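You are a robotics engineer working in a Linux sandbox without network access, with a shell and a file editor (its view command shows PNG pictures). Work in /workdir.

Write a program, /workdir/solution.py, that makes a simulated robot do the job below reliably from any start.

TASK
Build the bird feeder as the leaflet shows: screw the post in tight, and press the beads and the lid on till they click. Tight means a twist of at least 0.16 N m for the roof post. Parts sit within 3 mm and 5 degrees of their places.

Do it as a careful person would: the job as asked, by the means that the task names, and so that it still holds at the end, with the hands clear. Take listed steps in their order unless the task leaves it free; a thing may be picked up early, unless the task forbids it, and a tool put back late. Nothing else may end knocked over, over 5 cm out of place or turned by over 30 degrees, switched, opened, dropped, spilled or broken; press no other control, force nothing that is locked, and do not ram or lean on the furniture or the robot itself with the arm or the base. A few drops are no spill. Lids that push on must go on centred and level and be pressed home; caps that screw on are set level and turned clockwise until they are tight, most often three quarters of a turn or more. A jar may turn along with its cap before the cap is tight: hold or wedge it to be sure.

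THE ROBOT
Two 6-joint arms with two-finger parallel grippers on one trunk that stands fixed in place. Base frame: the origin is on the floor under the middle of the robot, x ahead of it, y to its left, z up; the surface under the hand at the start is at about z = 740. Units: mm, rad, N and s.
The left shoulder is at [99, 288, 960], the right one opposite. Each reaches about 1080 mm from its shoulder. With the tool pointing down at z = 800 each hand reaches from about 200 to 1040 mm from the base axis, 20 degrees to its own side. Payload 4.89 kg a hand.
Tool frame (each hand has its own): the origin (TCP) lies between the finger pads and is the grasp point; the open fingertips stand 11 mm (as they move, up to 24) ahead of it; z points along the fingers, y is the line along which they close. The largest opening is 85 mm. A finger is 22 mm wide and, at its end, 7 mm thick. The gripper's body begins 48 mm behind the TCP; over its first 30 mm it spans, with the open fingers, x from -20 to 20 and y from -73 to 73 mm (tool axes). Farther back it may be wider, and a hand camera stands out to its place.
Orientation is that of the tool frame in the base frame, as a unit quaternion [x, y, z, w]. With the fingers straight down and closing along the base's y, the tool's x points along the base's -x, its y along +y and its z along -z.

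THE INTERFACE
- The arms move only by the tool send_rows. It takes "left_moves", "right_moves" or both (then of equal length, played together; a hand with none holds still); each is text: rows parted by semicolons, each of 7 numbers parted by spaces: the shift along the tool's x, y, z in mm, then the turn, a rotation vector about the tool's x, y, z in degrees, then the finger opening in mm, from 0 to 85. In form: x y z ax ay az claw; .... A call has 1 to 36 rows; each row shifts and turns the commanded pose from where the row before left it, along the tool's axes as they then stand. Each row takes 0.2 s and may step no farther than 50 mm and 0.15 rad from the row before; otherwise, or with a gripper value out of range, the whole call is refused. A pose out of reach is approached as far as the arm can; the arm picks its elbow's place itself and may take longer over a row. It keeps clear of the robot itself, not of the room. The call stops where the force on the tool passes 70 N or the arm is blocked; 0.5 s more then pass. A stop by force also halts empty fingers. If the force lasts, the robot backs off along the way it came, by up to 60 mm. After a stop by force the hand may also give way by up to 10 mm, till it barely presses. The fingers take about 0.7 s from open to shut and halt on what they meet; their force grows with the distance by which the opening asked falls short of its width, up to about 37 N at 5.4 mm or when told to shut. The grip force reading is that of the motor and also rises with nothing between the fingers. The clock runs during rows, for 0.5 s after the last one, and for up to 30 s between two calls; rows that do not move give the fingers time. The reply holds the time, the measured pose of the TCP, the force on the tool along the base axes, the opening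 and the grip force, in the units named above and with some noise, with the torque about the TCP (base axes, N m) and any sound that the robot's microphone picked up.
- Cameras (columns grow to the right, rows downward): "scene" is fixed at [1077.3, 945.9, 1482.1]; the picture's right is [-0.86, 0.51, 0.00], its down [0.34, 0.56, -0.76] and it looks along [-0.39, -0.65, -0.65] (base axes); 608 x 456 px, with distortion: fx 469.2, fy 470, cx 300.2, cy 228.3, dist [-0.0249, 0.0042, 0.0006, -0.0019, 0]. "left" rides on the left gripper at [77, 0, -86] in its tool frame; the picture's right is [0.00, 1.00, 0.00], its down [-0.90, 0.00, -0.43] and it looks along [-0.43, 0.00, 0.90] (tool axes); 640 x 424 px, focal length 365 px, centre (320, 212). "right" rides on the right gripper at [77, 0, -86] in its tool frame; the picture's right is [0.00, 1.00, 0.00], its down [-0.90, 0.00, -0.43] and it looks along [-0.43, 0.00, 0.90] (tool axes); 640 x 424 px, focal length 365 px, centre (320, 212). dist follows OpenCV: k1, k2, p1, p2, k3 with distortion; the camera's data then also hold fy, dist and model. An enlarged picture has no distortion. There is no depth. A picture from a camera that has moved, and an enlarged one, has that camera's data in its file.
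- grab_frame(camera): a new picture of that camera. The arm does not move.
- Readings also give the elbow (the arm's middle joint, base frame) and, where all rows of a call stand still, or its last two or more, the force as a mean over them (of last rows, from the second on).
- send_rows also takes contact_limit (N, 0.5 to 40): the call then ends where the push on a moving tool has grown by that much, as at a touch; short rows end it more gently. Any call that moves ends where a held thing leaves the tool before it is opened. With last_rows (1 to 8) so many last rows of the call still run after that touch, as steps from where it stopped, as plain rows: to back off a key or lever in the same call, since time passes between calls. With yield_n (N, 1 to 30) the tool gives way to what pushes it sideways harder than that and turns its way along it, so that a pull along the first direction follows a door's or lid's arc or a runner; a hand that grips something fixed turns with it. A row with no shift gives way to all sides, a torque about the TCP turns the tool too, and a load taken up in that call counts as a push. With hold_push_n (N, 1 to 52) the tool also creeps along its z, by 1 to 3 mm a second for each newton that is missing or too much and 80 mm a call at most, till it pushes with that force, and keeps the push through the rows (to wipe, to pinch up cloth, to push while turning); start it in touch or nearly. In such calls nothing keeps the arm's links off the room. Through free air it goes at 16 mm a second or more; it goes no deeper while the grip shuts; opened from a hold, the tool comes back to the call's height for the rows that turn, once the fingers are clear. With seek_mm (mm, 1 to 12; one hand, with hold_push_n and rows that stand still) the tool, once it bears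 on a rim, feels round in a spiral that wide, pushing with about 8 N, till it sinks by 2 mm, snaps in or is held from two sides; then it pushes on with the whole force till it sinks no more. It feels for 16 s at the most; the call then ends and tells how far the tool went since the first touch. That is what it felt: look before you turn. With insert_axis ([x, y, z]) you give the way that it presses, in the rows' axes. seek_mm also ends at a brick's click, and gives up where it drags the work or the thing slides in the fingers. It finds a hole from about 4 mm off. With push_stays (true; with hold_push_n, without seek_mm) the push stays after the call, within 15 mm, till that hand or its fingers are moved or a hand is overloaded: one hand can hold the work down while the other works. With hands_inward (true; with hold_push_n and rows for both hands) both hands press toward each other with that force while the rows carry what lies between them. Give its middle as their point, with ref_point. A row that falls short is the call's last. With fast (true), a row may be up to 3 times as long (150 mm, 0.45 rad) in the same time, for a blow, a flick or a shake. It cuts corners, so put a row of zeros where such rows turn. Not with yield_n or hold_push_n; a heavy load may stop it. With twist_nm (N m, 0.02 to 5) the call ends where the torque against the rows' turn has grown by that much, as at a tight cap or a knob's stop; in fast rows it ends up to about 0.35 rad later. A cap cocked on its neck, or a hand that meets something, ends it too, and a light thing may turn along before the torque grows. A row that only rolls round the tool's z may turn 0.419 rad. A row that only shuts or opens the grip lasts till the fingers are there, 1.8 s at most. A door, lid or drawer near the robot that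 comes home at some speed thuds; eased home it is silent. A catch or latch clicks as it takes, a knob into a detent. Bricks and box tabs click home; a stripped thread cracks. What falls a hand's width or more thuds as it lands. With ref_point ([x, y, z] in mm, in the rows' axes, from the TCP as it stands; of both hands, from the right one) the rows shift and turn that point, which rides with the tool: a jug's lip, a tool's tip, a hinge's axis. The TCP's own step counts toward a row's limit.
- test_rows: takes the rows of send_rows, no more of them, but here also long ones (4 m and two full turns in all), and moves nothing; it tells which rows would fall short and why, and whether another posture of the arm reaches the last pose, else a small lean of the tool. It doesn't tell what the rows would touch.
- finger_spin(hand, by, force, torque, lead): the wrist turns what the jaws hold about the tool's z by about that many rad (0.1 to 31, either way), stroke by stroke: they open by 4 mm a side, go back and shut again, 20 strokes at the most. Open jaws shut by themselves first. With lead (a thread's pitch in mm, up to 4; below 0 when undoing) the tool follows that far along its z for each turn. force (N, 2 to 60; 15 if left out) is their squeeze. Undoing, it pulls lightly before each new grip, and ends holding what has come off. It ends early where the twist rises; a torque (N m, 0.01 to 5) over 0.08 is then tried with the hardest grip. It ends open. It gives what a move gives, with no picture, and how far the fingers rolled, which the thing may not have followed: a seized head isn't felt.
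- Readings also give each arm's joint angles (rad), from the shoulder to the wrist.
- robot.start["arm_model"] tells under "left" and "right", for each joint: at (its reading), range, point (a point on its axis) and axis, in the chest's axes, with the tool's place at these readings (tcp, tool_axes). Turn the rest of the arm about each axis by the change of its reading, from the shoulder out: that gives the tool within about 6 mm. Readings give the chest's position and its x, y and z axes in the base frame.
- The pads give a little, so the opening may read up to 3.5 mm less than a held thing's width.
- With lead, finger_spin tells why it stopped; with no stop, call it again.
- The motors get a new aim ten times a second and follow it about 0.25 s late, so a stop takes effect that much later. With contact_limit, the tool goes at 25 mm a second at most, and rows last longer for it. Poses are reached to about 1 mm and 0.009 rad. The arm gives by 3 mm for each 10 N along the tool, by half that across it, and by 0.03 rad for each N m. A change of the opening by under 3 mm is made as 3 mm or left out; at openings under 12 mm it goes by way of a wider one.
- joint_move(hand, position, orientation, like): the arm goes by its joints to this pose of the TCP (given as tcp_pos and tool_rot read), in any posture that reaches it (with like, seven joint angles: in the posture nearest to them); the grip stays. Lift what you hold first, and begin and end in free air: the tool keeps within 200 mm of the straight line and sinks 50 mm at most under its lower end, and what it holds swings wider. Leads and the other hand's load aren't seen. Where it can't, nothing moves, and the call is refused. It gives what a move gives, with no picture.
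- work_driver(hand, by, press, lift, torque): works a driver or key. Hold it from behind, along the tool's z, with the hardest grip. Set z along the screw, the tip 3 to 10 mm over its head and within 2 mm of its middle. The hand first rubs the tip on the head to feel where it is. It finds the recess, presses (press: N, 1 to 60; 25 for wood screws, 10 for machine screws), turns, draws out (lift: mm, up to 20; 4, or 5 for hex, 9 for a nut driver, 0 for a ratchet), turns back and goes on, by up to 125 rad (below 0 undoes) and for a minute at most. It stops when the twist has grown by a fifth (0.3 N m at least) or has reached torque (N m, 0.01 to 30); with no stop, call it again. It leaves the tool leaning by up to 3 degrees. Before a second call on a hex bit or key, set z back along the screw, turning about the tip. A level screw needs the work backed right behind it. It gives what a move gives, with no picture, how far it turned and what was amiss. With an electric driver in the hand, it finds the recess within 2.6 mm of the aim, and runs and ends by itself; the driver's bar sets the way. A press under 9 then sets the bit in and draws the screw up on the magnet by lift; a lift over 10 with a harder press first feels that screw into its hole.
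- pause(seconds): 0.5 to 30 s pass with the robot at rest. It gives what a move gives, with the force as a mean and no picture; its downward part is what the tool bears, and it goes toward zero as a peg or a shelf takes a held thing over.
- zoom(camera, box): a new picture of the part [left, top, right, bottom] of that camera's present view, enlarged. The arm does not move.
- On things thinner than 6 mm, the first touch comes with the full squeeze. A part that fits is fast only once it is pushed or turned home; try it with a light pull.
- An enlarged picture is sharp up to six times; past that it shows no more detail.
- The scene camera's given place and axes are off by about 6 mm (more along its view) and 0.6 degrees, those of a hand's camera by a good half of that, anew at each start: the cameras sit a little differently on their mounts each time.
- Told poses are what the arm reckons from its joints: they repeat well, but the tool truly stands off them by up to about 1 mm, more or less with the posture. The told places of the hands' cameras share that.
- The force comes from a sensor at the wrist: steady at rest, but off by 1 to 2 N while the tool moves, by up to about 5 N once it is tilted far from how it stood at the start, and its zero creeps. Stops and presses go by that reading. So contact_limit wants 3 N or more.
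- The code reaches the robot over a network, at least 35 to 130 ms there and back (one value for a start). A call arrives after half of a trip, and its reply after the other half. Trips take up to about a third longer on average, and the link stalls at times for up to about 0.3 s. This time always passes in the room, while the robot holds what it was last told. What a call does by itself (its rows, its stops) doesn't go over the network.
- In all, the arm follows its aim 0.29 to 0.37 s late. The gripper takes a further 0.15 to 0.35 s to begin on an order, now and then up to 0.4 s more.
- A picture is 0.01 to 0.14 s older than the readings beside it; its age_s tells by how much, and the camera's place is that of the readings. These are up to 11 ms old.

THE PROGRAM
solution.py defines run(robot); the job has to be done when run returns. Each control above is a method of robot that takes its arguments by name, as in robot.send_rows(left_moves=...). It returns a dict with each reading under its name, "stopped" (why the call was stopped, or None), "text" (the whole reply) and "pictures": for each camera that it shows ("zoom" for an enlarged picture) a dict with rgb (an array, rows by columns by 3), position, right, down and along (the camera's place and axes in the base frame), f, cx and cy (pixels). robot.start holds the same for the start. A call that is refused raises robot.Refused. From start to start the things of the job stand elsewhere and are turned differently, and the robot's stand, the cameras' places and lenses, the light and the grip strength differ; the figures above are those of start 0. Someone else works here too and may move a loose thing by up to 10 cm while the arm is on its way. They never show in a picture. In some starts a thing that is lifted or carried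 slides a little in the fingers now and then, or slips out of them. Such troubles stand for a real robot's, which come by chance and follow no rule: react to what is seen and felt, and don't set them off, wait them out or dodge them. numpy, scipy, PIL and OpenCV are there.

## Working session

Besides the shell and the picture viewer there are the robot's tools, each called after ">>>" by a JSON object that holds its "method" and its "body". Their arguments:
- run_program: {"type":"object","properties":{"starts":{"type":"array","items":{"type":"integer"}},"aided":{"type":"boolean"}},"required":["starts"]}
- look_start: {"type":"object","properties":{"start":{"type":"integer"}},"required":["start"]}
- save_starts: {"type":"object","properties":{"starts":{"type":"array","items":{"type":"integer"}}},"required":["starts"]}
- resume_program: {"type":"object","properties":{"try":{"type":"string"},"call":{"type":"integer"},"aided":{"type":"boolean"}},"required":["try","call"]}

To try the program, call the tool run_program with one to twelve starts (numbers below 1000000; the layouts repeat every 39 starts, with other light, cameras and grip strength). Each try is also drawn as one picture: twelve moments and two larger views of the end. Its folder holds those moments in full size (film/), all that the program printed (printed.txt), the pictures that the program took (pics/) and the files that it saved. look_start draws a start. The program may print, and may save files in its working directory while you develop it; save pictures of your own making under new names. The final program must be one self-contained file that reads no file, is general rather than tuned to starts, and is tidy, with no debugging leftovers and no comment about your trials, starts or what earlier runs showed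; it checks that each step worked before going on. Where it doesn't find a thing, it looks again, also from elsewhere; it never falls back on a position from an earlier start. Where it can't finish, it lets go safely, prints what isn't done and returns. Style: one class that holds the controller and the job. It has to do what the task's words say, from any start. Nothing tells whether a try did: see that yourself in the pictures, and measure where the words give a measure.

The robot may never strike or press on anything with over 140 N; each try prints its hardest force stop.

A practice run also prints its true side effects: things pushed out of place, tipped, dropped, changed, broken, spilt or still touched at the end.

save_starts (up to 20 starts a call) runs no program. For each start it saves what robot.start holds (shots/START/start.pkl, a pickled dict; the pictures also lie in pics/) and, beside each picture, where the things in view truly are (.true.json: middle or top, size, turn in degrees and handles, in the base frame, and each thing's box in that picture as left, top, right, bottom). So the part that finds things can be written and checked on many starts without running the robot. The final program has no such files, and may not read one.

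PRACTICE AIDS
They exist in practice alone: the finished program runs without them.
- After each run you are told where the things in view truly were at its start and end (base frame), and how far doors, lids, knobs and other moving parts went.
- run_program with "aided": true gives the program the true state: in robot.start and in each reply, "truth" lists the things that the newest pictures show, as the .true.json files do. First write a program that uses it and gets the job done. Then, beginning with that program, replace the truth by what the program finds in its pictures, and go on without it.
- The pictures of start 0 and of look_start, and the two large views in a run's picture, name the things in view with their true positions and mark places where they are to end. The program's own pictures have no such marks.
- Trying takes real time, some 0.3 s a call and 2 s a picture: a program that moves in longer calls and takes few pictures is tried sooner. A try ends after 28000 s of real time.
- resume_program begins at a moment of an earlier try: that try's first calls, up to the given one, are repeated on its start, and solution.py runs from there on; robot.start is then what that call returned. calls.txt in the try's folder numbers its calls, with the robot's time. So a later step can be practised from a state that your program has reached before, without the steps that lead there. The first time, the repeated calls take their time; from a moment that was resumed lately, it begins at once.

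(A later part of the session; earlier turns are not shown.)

```bash
cd /workdir; ls; ls dev runs; cat dev/base0.py
```

```text
dev
dump.py
mont.py
pics
runs
shots
solution.py
start0
tmp
dev:
__pycache__
base0.py
fit0.py
kin.py
m_board.py
m_lathe.py
m_leaf.py
m_lid.py
m_prof.py
x7.npy

runs:
001_start0
003_start17
004_start0
005_start0
006_start0
007_start0
008_start17
009_start17
010_start17
011_start17
012_start17
import numpy as np, pickle
from scipy.spatial.transform import Rotation as Rot
HANDS=('left','right')
DOWN=np.diag([-1.,1.,-1.])
UP=np.array([0,0,1.])
def rot(v): return Rot.from_rotvec(v).as_matrix()
def rz(a): return rot([0,0,a])
def attitude(yaw, lean=0., side=0.):
    """tool down, the camera behind it as it faces along yaw; lean>0 points the fingers forward."""
    return rz(yaw)@rot([side,0,0])@rot([0,-lean,0])@DOWN
def split(R):
    z=-R[:,2]; ax=np.cross(UP,z); s=np.linalg.norm(ax)
    tilt=ax/s*np.arctan2(s,z[2]) if s>1e-9 else np.zeros(3)
    Q=rot(-tilt)@R@DOWN
    return tilt, np.arctan2(Q[1,0],Q[0,0])
def wrap(a): return (a+np.pi)%(2*np.pi)-np.pi
class Base:
    def __init__(s,robot):
        s.robot=robot; s.now=robot.start
        s.aim={h:s.pose(h) for h in HANDS}; s.gap={h:85. for h in HANDS}
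        s.logf=open('log.txt','w'); s.pics=[]
    def log(s,*a): print(*a,file=s.logf,flush=True)
    def pose(s,h): return np.array(s.now[h+'_tcp_pos']), Rot.from_quat(s.now[h+'_tool_rot']).as_matrix()
    def ik(s,h,p,R):
        m=1. if h=='left' else -1.
        M=np.array([1,m,1.]); p=p*M; x=R[:,0]*M; z=R[:,2]*M
        w=p-242*z-np.array([60,420,960.])
        r=np.hypot(w[0],w[1])
        if r<140: return None
        az=np.arctan2(w[1],w[0])+np.arcsin(134/r)
        n=np.array([-np.sin(az),np.cos(az),0]); e=np.array([np.cos(az),np.sin(az),0])
        q5=np.arccos(np.clip(-z@n,-1,1))
        a5=np.cross(z,n); a5/=np.linalg.norm(a5)
        c=w-100*a5; u,v=c@e,c[2]; d=np.hypot(u,v)
        k=(d*d-425**2-392**2)/(2*425*392)
        if abs(k)>1: return None
        q3=np.arccos(k); q2=np.arctan2(u,v)-np.arctan2(392*np.sin(q3),425+392*np.cos(q3))
        q4=q2+q3+np.arctan2(a5[2],a5@e)
        q6=np.arctan2(np.cross(-a5,x)@(-z),-a5@x)
        return np.array([-az,q2,q3,q4,q5,q6])
    def q(s,h): return np.delete(s.now[h+'_joint angles'],2)
    def send(s,h,poses,gap=None,**kw):
        if gap is not None: s.gap[h]=gap
        p0,R0=s.aim[h]; rows=[]
        for p,R in poses:
            d=R0.T@(p-p0); a=np.degrees(Rot.from_matrix(R0.T@R).as_rotvec())
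            rows.append(' '.join('%.3f'%v for v in (*d,*a,s.gap[h]))); p0,R0=p,R
        s.now=s.robot.send_rows(**{h+'_moves':';'.join(rows)},**kw)
        s.aim[h]=(p0,R0)
        if s.now['stopped'] or 'hold_push_n' in kw or 'out of reach' in s.now['text']:
            s.aim[h]=s.pose(h)
        return s.now
    def line(s,h,p,R,step=40.,turn=0.13):
        p0,R0=s.aim[h]; t0,y0=split(R0); t1,y1=split(R)
        dy=wrap(y1-y0); qa,qb=s.q(h),s.ik(h,p,R)
        if qb is not None:
            m=1. if h=='left' else -1.
            guess=m*((qb[5]-qa[5])-(qb[0]-qa[0]))
            dy+=2*np.pi*np.round((guess-dy)/(2*np.pi))
        n=int(max(1,np.ceil(np.linalg.norm(p-p0)/step),np.ceil((abs(dy)+np.linalg.norm(t1-t0))/turn)))
        return [(p0+(p-p0)*k,rot(t0+(t1-t0)*k)@rz(y0+dy*k)@DOWN) for k in np.arange(1,n+1)/n]
    def move(s,h,p,R=None,gap=None,step=40.,still=1,**kw):
        p=np.array(p,float)
        if R is None: R=s.aim[h][1]
        poses=s.line(h,p,R,step); poses+=[poses[-1]]*still
        for i in range(0,len(poses),36):
            s.send(h,poses[i:i+36],gap,**kw)
            if s.now['stopped']: break
        return s.now
    def grip(s,h,gap):
        return s.send(h,[s.aim[h]],gap)
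    def brief(s,h,tag=''):
        r=s.now
        extra=[l for l in r['text'].split('\n') if not l.startswith(('left_','right_','chest','time')) and 'joints allow' not in l]
        s.log(tag,'t',r['time'],'p',r[h+'_tcp_pos'],'F',r[h+'_ft_force'],'T',r[h+'_torque'],'op',r[h+'_opening'],'g',r[h+'_grasp_force'],'stop',r['stopped'],extra)
    def shot(s,cam,box=None,tag=''):
        r=s.robot.grab_frame(camera=cam) if box is None else s.robot.zoom(camera=cam,box=[int(b) for b in box])
        pic=dict(list(r['pictures'].values())[0]); pic['tag']=tag; pic['cam']=cam
        if cam in HANDS: pic['tool']=s.pose(cam); pic['opening']=s.now[cam+'_opening']
        pic['truth']=r.get('truth')
        s.pics.append(pic)
        return pic
    def save(s): pickle.dump(s.pics,open('pics.pkl','wb'))
    def project(s,pic,P):
        d=np.atleast_2d(P)-pic['position']
        z=d@pic['along']
        return np.stack([pic['cx']+pic['f']*(d@pic['right'])/z,pic['cy']+pic['f']*(d@pic['down'])/z],-1)
    def zoom_at(s,h,P,size,tag=''):
        p,R=s.pose(h)
        c=p+R@[77,0,-86]; d=R.T@(np.array(P)-c)
        z=d@[-.429,0,.903]; u=320+365*d[1]/z; v=212+365*(d@[-.903,0,-.429])/z
        w=max(54,365*size/z/2); hh=w*424/640
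        u=np.clip(u,w,640-w); v=np.clip(v,hh,424-hh)
        return s.shot(h,[u-w,v-hh,u+w,v+hh],tag)
    def view(s,h,P,dist,yaw,lean=0.):
        R=attitude(yaw,lean)
        d=R@np.array([-.429,0,.903])+R@np.array([-.903,0,-.429])*-0.1
        d/=np.linalg.norm(d)
        return np.array(P)-d*dist-R@[77,0,-86],R
```

```bash
cd /workdir; cat dev/fit0.py; cat dev/m_board.py; cat dev/m_lathe.py
```

```text
import numpy as np, cv2, pickle
from scipy.optimize import least_squares
from scipy.ndimage import map_coordinates
from base0 import rot, rz
def camera(pic, X=None):
    C=np.stack([pic['right'],pic['down'],pic['along']],1); u,_,vt=np.linalg.svd(C); C=u@vt
    c=np.array(pic['position'],float); f=pic['f']
    if X is not None:
        c=c+C@X[:3]; C=C@rot(np.radians(X[3:6]))
        if len(X)>6: f=f*(1+X[6]/100)
    return c,C,f,pic['cx'],pic['cy']
def proj(cam,P):
    c,C,f,cx,cy=cam; d=(P-c)@C
    return np.stack([cx+f*d[...,0]/d[...,2],cy+f*d[...,1]/d[...,2]],-1)
def ray(cam,uv):
    c,C,f,cx,cy=cam; uv=np.array(uv,float)
    return np.stack([(uv[...,0]-cx)/f,(uv[...,1]-cy)/f,np.ones(uv.shape[:-1])],-1)@C.T
def onplane(cam,uv,z):
    d=ray(cam,uv); return cam[0]+d*((z-cam[0][2])/d[...,2])[...,None]
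def circle(c,r,n=40):
    a=np.arange(n)*2*np.pi/n; e=np.stack([np.cos(a),np.sin(a),0*a],1)
    return np.array(c)+r*e, np.stack([-np.sin(a),np.cos(a),0*a],1)
def seg(a,b,n=20):
    a,b=np.array(a,float),np.array(b,float); t=np.linspace(.05,.95,n)[:,None]
    return a+(b-a)*t, np.tile((b-a)/np.linalg.norm(b-a),(n,1))
def rod(c,r,z0,z1,eye,n=12):
    d=eye[:2]-c; L=np.linalg.norm(d); d=d/L; s=np.array([-d[1],d[0]]); k=min(r/L,1)
    out=[]
    for sg in (1,-1):
        e=np.array(c)+r*(k*d+sg*np.sqrt(1-k*k)*s); out.append(seg([*e,z0],[*e,z1],n))
    return cat(out)
def cat(l): return np.concatenate([a for a,_ in l]),np.concatenate([b for _,b in l])
def search(pic,cam,P,T,reach):
    if 'sm' not in pic: pic['sm']=cv2.GaussianBlur(pic['rgb'].astype(np.float32),(0,0),0.8)
    uv=proj(cam,P); t=proj(cam,P+.1*T)-uv; t/=np.linalg.norm(t,axis=1)[:,None]+1e-9; n=np.stack([t[:,1],-t[:,0]],1)
    s=np.arange(-reach-1,reach+1.01,.5)
    prof=0
    for o in (-1.5,0,1.5):
        g=(uv[:,None]+o*t[:,None]+s[None,:,None]*n[:,None]-OFF).astype(np.float32)
        prof=prof+cv2.remap(pic['sm'],g[...,0],g[...,1],cv2.INTER_LINEAR,borderMode=cv2.BORDER_REPLICATE)/3
    G=np.linalg.norm(prof[:,2:]-prof[:,:-2],axis=2); s=s[1:-1]
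    k=np.argmax((G*(1-.5*(s/reach)**2))[:,1:-1],1)+1; i=np.arange(len(k))
    a,b,c=G[i,k-1],G[i,k],G[i,k+1]
    off=s[k]+.25*(a-c)/np.minimum(a-2*b+c,-1e-6)
    H,W=pic['rgb'].shape[:2]
    ok=(b>=a)&(b>=c)&(b>5)&(uv[:,0]>3)&(uv[:,0]<W-3)&(uv[:,1]>3)&(uv[:,1]<H-3)
    return uv+off[:,None]*n,n,ok
OFF=0.5
def fit(pics,model,x0,reaches=(12,6,3,2,2),prior=None):
    """model(x,pic)->(cam,P,T)"""
    x=np.array(x0,float)
    for reach in reaches:
        obs=[search(p,*model(x,p),reach) for p in pics]
        def res(x):
            out=[]
            for p,(q,n,ok) in zip(pics,obs):
                cam,P,T=model(x,p); out.append((((proj(cam,P)-q)*n).sum(1))[ok])
            if prior is not None: out.append(prior(x))
            return np.concatenate(out)
        r=least_squares(res,x,loss='cauchy',f_scale=reach/5,diff_step=1e-6,x_scale='jac'); x=r.x
    return x,r.fun
def draw(pic,cam,P,s=1):
    im=cv2.resize(pic['rgb'],None,fx=s,fy=s,interpolation=cv2.INTER_CUBIC)[...,::-1].copy()
    for u in proj(cam,P)*s:
        if np.all(np.abs(u)<5000): cv2.circle(im,(int(u[0]*16-8),int(u[1]*16-8)),12,(255,0,255),-1,cv2.LINE_AA,4)
    return im
def sheet(ims,out,cols=3):
    while len(ims)%cols: ims.append(ims[0]*0)
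    cv2.imwrite(out,np.vstack([np.hstack(ims[i:i+cols]) for i in range(0,len(ims),cols)]))
from fit0 import *
pics=pickle.load(open('../runs/007_start0/pics.pkl','rb'))
B=[p for p in pics if p['tag']=='board']
print([(round(p['f']),p['cx'],p['cy']) for p in B[:4]])
def model(x,pic):
    cam=camera(pic,x[:7]); R=rz(np.radians(x[9])); o=np.array([x[7],x[8],x[10]])
    L,W,a,b,r,c,rp,H,rt,rs,hs=x[11:22]; eye=R.T@(cam[0]-o)
    K=[(L/2,W/2,0),(-L/2,W/2,0),(-L/2,-W/2,0),(L/2,-W/2,0)]
    l=[seg(K[i],K[(i+1)%4],30) for i in range(4)]
    for sx in (1,-1):
        l.append(circle([sx*c,0,0],rp))
        for sy in (1,-1):
            l.append(rod(np.array([sx*a,sy*b]),r,3,H-6,eye)); l.append(circle([sx*a,sy*b,H],rt,10))
    l.append(circle([0,0,hs],rs,10))
    P,T=cat(l); return cam,o+P@R.T,T@R.T
x0=np.array([0,0,0,0,0,0,0,702,127,-167,756,210,150,88,58,3,45,17,64,2,3,12.])
sig=np.array([5,5,5,.5,.5,.5,1,9,9,9,3,.01,.01,9,9,1,9,9,9,1,1,5])
Z=[p for p in B if p['f']>400]
x,r=fit(Z,model,x0,(20,14,10,6,4,3,2,2),prior=lambda x:.3*(x-x0)/sig)
np.set_printoptions(precision=2,suppress=True,linewidth=150)
print(x,np.median(abs(r)),len(r))
sheet([draw(p,*model(x,p)[:2]) for p in Z[:6]],'../tmp/m1.png')
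np.save('x7.npy',x)
from fit0 import *
import sys
np.set_printoptions(precision=2,suppress=True,linewidth=170)
X=np.load('x7.npy')[:7]
pics=pickle.load(open('../runs/007_start0/pics.pkl','rb'))
def lathe_sel(prof,marks,eye):
    """returns list of (i0,i1,t,phi,kind)"""
    prof=np.array(prof,float); d=np.diff(prof,axis=0); n=np.stack([d[:,1],-d[:,0]],1); n/=np.linalg.norm(n,axis=1)[:,None]+1e-9
    rho=np.hypot(*eye[:2]); pe=np.arctan2(eye[1],eye[0]); out=[]
    phi=np.arange(72)*np.pi/36
    face=lambda k,i: n[k,0]*(rho*np.cos(phi-pe)-prof[i,0])+n[k,1]*(eye[2]-prof[i,1])>0
    for i in range(1,len(prof)-1):
        a,b=face(i-1,i),face(i,i); keep=(a|b) if i in marks else (a^b)
        out+=[(i,i,0,p,0) for p in phi[keep]]
    for k in range(len(d)):
        if abs(n[k,0])<1e-3: continue
        c=(n[k,0]*prof[k,0]-n[k,1]*(eye[2]-prof[k,1]))/(n[k,0]*rho)
        if abs(c)<1:
            m=max(1,int(np.linalg.norm(d[k])/1.0))
            out+=[(k,k+1,t,pe+s*np.arccos(c),1) for t in (np.arange(m)+.5)/m for s in (1,-1)]
    S=np.array(out); P,T=lathe_pts(prof,S)
    v=eye-P; v/=np.linalg.norm(v,axis=1)[:,None]; Q=P[:,None]+v[:,None]*np.arange(1,120,1.)[None,:,None]
    zz=prof[:,1]+np.arange(len(prof))*1e-6; hid=(np.hypot(Q[...,0],Q[...,1])<np.interp(Q[...,2],np.maximum.accumulate(zz),prof[:,0],0,0)-.15).any(1)
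    return S[~hid]
def lathe_pts(prof,S):
    a,b=prof[S[:,0].astype(int)],prof[S[:,1].astype(int)]; p=a+(b-a)*S[:,2:3]; c,s=np.cos(S[:,3]),np.sin(S[:,3])
    P=np.stack([p[:,0]*c,p[:,0]*s,p[:,1]],1); d=b-a
    T=np.where(S[:,4:5]>0,np.stack([d[:,0]*c,d[:,0]*s,d[:,1]],1),np.stack([-s,c,0*s],1)); T/=np.linalg.norm(T,axis=1)[:,None]
    return P,T
def run(tag,pose0,prof0,marks,sig,reaches,R0=np.eye(3),fmin=400):
    Z=[p for p in pics if p['tag']==tag and p['f']>fmin]; prof0=np.array(prof0,float); sig=np.array(sig,float)
    x0=np.r_[pose0,0,0,prof0.ravel(),np.zeros(2*len(Z))]; N=prof0.size
    sg=np.r_[9,9,3,*( (.01,.01) if R0[2,2]>.9 else (9,9)),sig.ravel()+1e-3,np.full(2*len(Z),.4)]
    x=x0.copy()
    def frame(x,p):
        k=[id(z) for z in Z].index(id(p)); return x[:3]+[*x[5+N+2*k:7+N+2*k],0],R0@rot(np.radians([x[3],x[4],0]))
    for reach in reaches:
        sel={}
        for p in Z:
            o,R=frame(x,p); sel[id(p)]=lathe_sel(x[5:5+N].reshape(-1,2),marks,R.T@(camera(p,X)[0]-o))
        def model(x,p):
            o,R=frame(x,p); P,T=lathe_pts(x[5:5+N].reshape(-1,2),sel[id(p)]); return camera(p,X),o+P@R.T,T@R.T
        x,r=fit(Z,model,x,(reach,),prior=lambda x:(x-x0)/sg)
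    print(tag,x[:5],np.median(abs(r)),x[5+N:]); print(x[5:5+N].reshape(-1,2).round(1).tolist())
    return [draw(p,*model(x,p)[:2]) for p in Z]
if __name__=='__main__':
    ims=[]
    w=sys.argv[1]
    if w=='a':
        ims+=run('thread spool',[516,215,739],[(0,0),(13,0),(13,3),(11.7,3.1),(11.7,24.9),(13,25),(13,28),(3.6,28),(0,28)],(1,2,3,5,6,7),[(0,0),(1,0),(1,2),(1,2),(1,2),(1,2),(1,0),(1,0),(0,0)],(16,12,8,5,3,3))
        ims+=run('wooden bead',[598,337,739],[(0,0),(7,0),(9.7,4.5),(11,9),(11,13),(9.7,17),(7,20.5),(3,22),(0,22)],(),[(0,0),(1,0),(1,1),(1,1),(1,1),(1,1),(1,1),(1,.2),(0,0)],(16,12,8,5,3,3))
        ims+=run('seed cup',[821,440,739],[(0,0),(15.5,0),(17,1.5),(17,9),(14,13),(20.7,22),(23.7,35),(23.9,40),(24,46),(22,46),(0,46)],(6,7,8,9),[(0,0),(.3,0),(1,.3),(1,1),(.3,1),(1,1),(1,2),(1,2),(1,0),(1,0),(0,0)],(12,8,5,3,3))
    else:
        a=np.radians(80); R0=rz(a)@rot([0,np.pi/2+.02,0]); o=np.array([894,547,753.5])-67.5*R0[:,2]
        ims+=run('roof post',o,[(0,0),(16,0),(16,8),(10,17),(9,30),(12,60),(13.7,85),(13.7,108),(10.5,117),(10,124),(4.5,124),(4.5,133),(3,135),(0,135)],(1,9,12),[(0,0),(1,0),(1,2),(1,2),(1,3),(1,0),(1,3),(1,3),(1,3),(1,3),(1,3),(1,1),(1,0),(0,0)],(25,18,12,8,5,3,3),R0)
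        Z=[p for p in pics if p['tag']=='lid' and p['f']>400]
        for p,uv,k,t in zip(Z,([73,172],[35,140]),([550,172],[528,140]),([310,290],[278,265])):
            cam=camera(p,X); a,b=onplane(cam,uv,741),onplane(cam,k,741); print((a+b)/2,np.linalg.norm(a-b)/2, cam[0],ray(cam,t))
        ims+=[p['rgb'][...,::-1] for p in Z]
    sheet(ims,'../tmp/m1.png')
```

```bash
cd /workdir; cat solution.py; cat dump.py; cat mont.py; ls shots/0 shots/0/pics; cat shots/0/pics/000_scene.true.json | head -c 3000
```

```text
import sys; sys.path.insert(0,'/workdir/dev')
from base0 import *
def run(robot):
    robot.start.update(robot.pause(seconds=0.5))
    b=Base(robot); h='left'; b.gap[h]=41
    B=np.array([752.3,215.7,758.]); RB=rz(np.radians(-141))
    def goto(P,R=None,z=1000):
        b.aim[h]=b.pose(h)
        p0=b.aim[h][0]; b.move(h,[*p0[:2],max(z,p0[2])],still=0); b.move(h,[*P[:2],z],R,still=0); b.move(h,P,still=2)
        b.aim[h]=b.pose(h); b.move(h,P,R,still=2)
    def pick(P,z,R,op,tag):
        b.gap[h]=op
        goto([*P[:2],z+30],R); b.move(h,[*P[:2],z],step=15,still=2); b.grip(h,0); b.brief(h,tag+' grip')
        return b.pose(h)[1].T@(np.array([*P[:2],740])-b.pose(h)[0])
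    def tr(n): 
        T=b.shot('scene',[200,130,380,315])['truth']; return [(t['centre'],t['yaw'],t['tilt']) for t in T if t['name'] in n and np.hypot(*(np.array(t['centre'][:2])-B[:2]))<115]
    for P,s,err in (([552,261],(1,-1),0),([618,353],(-1,-1),3)):
        R=attitude(np.radians(-50))
        off=pick(P,768,R,40,'bead'); D=B+RB@[85*s[0],55*s[1],62]+[err,0,0]
        goto(D+[0,0,5]-R@off,R); b.brief(h,'over'); p=b.aim[h][0]
        for i in range(14):
            b.move(h,p-[0,0,3+i*1.5],R,step=2,still=2); b.brief(h,'down %.1f'%(b.pose(h)[0][2]-28-820))
            if 'click' in b.now['text'] or b.now[h+'_ft_force'][2]>25: break
        b.log(tr(['wooden bead']))
        if err:
            b.move(h,p,R,still=2); b.move(h,p-[0,0,12],R,contact_limit=4); b.brief(h,'touch')
            b.send(h,[b.aim[h]]*5,hold_push_n=20,seek_mm=5); b.brief(h,'seek'); b.log(tr(['wooden bead']))
        b.grip(h,36); b.log(tr(['wooden bead']))
    R=attitude(np.radians(-20),np.radians(0))
    off=pick([954,356],790,R,50,'lid')
    goto([753,215,758+135+10]-R@off,R); b.brief(h,'over'); p=b.aim[h][0]; b.shot(h)
    for i in range(30):
        b.move(h,p-[0,0,10+i*1.5],R,step=10,still=2); b.brief(h,'down %.1f'%(b.pose(h)[0][2]-50-758))
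        if 'click' in b.now['text'] or b.now[h+'_ft_force'][2]>25: break
    b.grip(h,50); b.log(tr(['pot lid','roof post'])); b.move(h,b.aim[h][0]+[0,0,60])
    b.save()
import pickle, json, glob, sys
import numpy as np
for s in range(20):
    st=pickle.load(open(f'shots/{s}/start.pkl','rb'))
    things={}
    for c in ('scene','left','right'):
        for t in json.load(open(f'shots/{s}/pics/000_{c}.true.json'))['things']:
            things[(t['name'],tuple(t['centre']))]=t
    print('--',s,'L',st['left_tcp_pos'],st['left_tool_rot'],'R',st['right_tcp_pos'],st['right_tool_rot'],'cam',np.round(st['pictures']['scene']['position']),st['pictures']['scene']['f'],st['pictures']['left']['f'],st['pictures']['left']['rgb'].shape, st['chest position'])
    names={}
    for (n,c),t in things.items(): names.setdefault(n,[]).append(t)
    for n,ts in names.items():
        print('    ',n,ts[0]['size'],' '.join(f"({t['centre'][0]:.0f},{t['centre'][1]:.0f},{t['centre'][2]:.0f} y{t['yaw']:.0f} t{t['tilt']})" for t in ts))
import sys
from PIL import Image
def mont(files, out, cols, scale=1.0):
    ims=[Image.open(f).convert('RGB') for f in files]
    w=max(i.width for i in ims); h=max(i.height for i in ims)
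    w=int(w*scale);h=int(h*scale)
    rows=(len(ims)+cols-1)//cols
    M=Image.new('RGB',(w*cols,h*rows))
    for k,i in enumerate(ims):
        M.paste(i.resize((int(i.width*scale),int(i.height*scale)),Image.LANCZOS),((k%cols)*w,(k//cols)*h))
    M.save(out)
if __name__=='__main__':
    mont(sys.argv[4:],sys.argv[1],int(sys.argv[2]),float(sys.argv[3]))
shots/0:
pics
start.pkl

shots/0/pics:
000_left.json
000_left.png
000_left.true.json
000_right.json
000_right.png
000_right.true.json
000_scene.json
000_scene.png
000_scene.true.json
{"time_s": 0.0, "things": [{"name": "feeder board", "centre": [702.0, 127.0, 780.0], "size": [210.0, 150.0, 80.0], "yaw": -167.0, "tilt": 0, "foot_top_z": [740.0, 820.0], "box": [203, 166, 308, 251]}, {"name": "seed cup", "centre": [770.0, 387.0, 763.0], "size": [48.0, 48.0, 46.0], "yaw": -22.0, "tilt": 0, "foot_top_z": [740.0, 786.0], "box": [273, 271, 297, 301]}, {"name": "seed cup", "centre": [821.0, 440.0, 763.0], "size": [48.0, 48.0, 46.0], "yaw": -36.0, "tilt": 0, "foot_top_z": [740.0, 786.0], "box": [263, 298, 289, 330]}, {"name": "thread spool", "centre": [641.0, 292.0, 754.0], "size": [26.0, 26.0, 28.0], "yaw": -41.0, "tilt": 0, "foot_top_z": [740.0, 768.0], "box": [308, 232, 319, 249]}, {"name": "thread spool", "centre": [516.0, 215.0, 754.0], "size": [26.0, 26.0, 28.0], "yaw": 68.0, "tilt": 0, "foot_top_z": [740.0, 768.0], "box": [334, 197, 344, 213]}, {"name": "thread spool", "centre": [441.0, 200.0, 754.0], "size": [26.0, 26.0, 28.0], "yaw": 45.0, "tilt": 0, "foot_top_z": [740.0, 768.0], "box": [354, 185, 365, 200]}, {"name": "thread spool", "centre": [337.0, -18.0, 754.0], "size": [26.0, 26.0, 28.0], "yaw": 114.0, "tilt": 0, "foot_top_z": [740.0, 768.0], "box": [338, 137, 348, 150]}, {"name": "long rail", "centre": [575.0, -10.0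, 746.0], "size": [202.0, 18.0, 12.0], "yaw": -42.0, "tilt": 0, "foot_top_z": [740.0, 752.0], "box": [238, 164, 311, 179]}, {"name": "long rail", "centre": [468.0, 33.0, 746.0], "size": [202.0, 18.0, 12.0], "yaw": 138.0, "tilt": 0, "foot_top_z": [740.0, 752.0], "box": [279, 161, 352, 174]}, {"name": "short rail", "centre": [520.0, -86.0, 746.0], "size": [142.0, 18.0, 12.0], "yaw": -44.0, "tilt": 0, "foot_top_z": [740.0, 752.0], "box": [254, 147, 303, 159]}, {"name": "short rail", "centre": [533.0, -202.0, 746.0], "size": [142.0, 18.0, 12.0], "yaw": 131.0, "tilt": 0, "foot_top_z": [740.0, 752.0], "box": [234, 130, 279, 144]}, {"name": "roof post", "centre": [894.0, 547.0, 754.0], "size": [32.0, 32.0, 135.0], "yaw": 170.0, "tilt": 91, "foot_top_z": [732.0, 776.0], "box": [248, 343, 288, 415]}, {"name": "wooden bead", "centre": [666.0, 341.0, 751.0], "size": [22.0, 22.0, 22.0], "yaw": -152.0, "tilt": 0, "foot_top_z": [740.0, 762.0], "box": [311, 253, 321, 265]}, {"name": "wooden bead", "centre": [598.0, 337.0, 751.0], "size": [22.0, 22.0, 22.0], "yaw": 77.0, "tilt": 0, "foot_top_z": [740.0, 762.0], "box": [335, 242, 345, 253]}, {"name": "wooden bead", "centre": [728.0, 332.0, 751.0], "size": [22.0, 22.0, 22.0], "yaw": 153.0, "tilt": 0, "foot_top_z": [740.0, 762.0], "box": [284, 262, 295, 273]}, {"name": "wooden bead", "centre": [472.0, 105.0, 751.0], "size": [22.0, 22.0, 22.0], "yaw": 69.0, "tilt": 0, "foot_top_z": [740.0, 762.0], "box": [324, 175, 333, 184]}]}
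```

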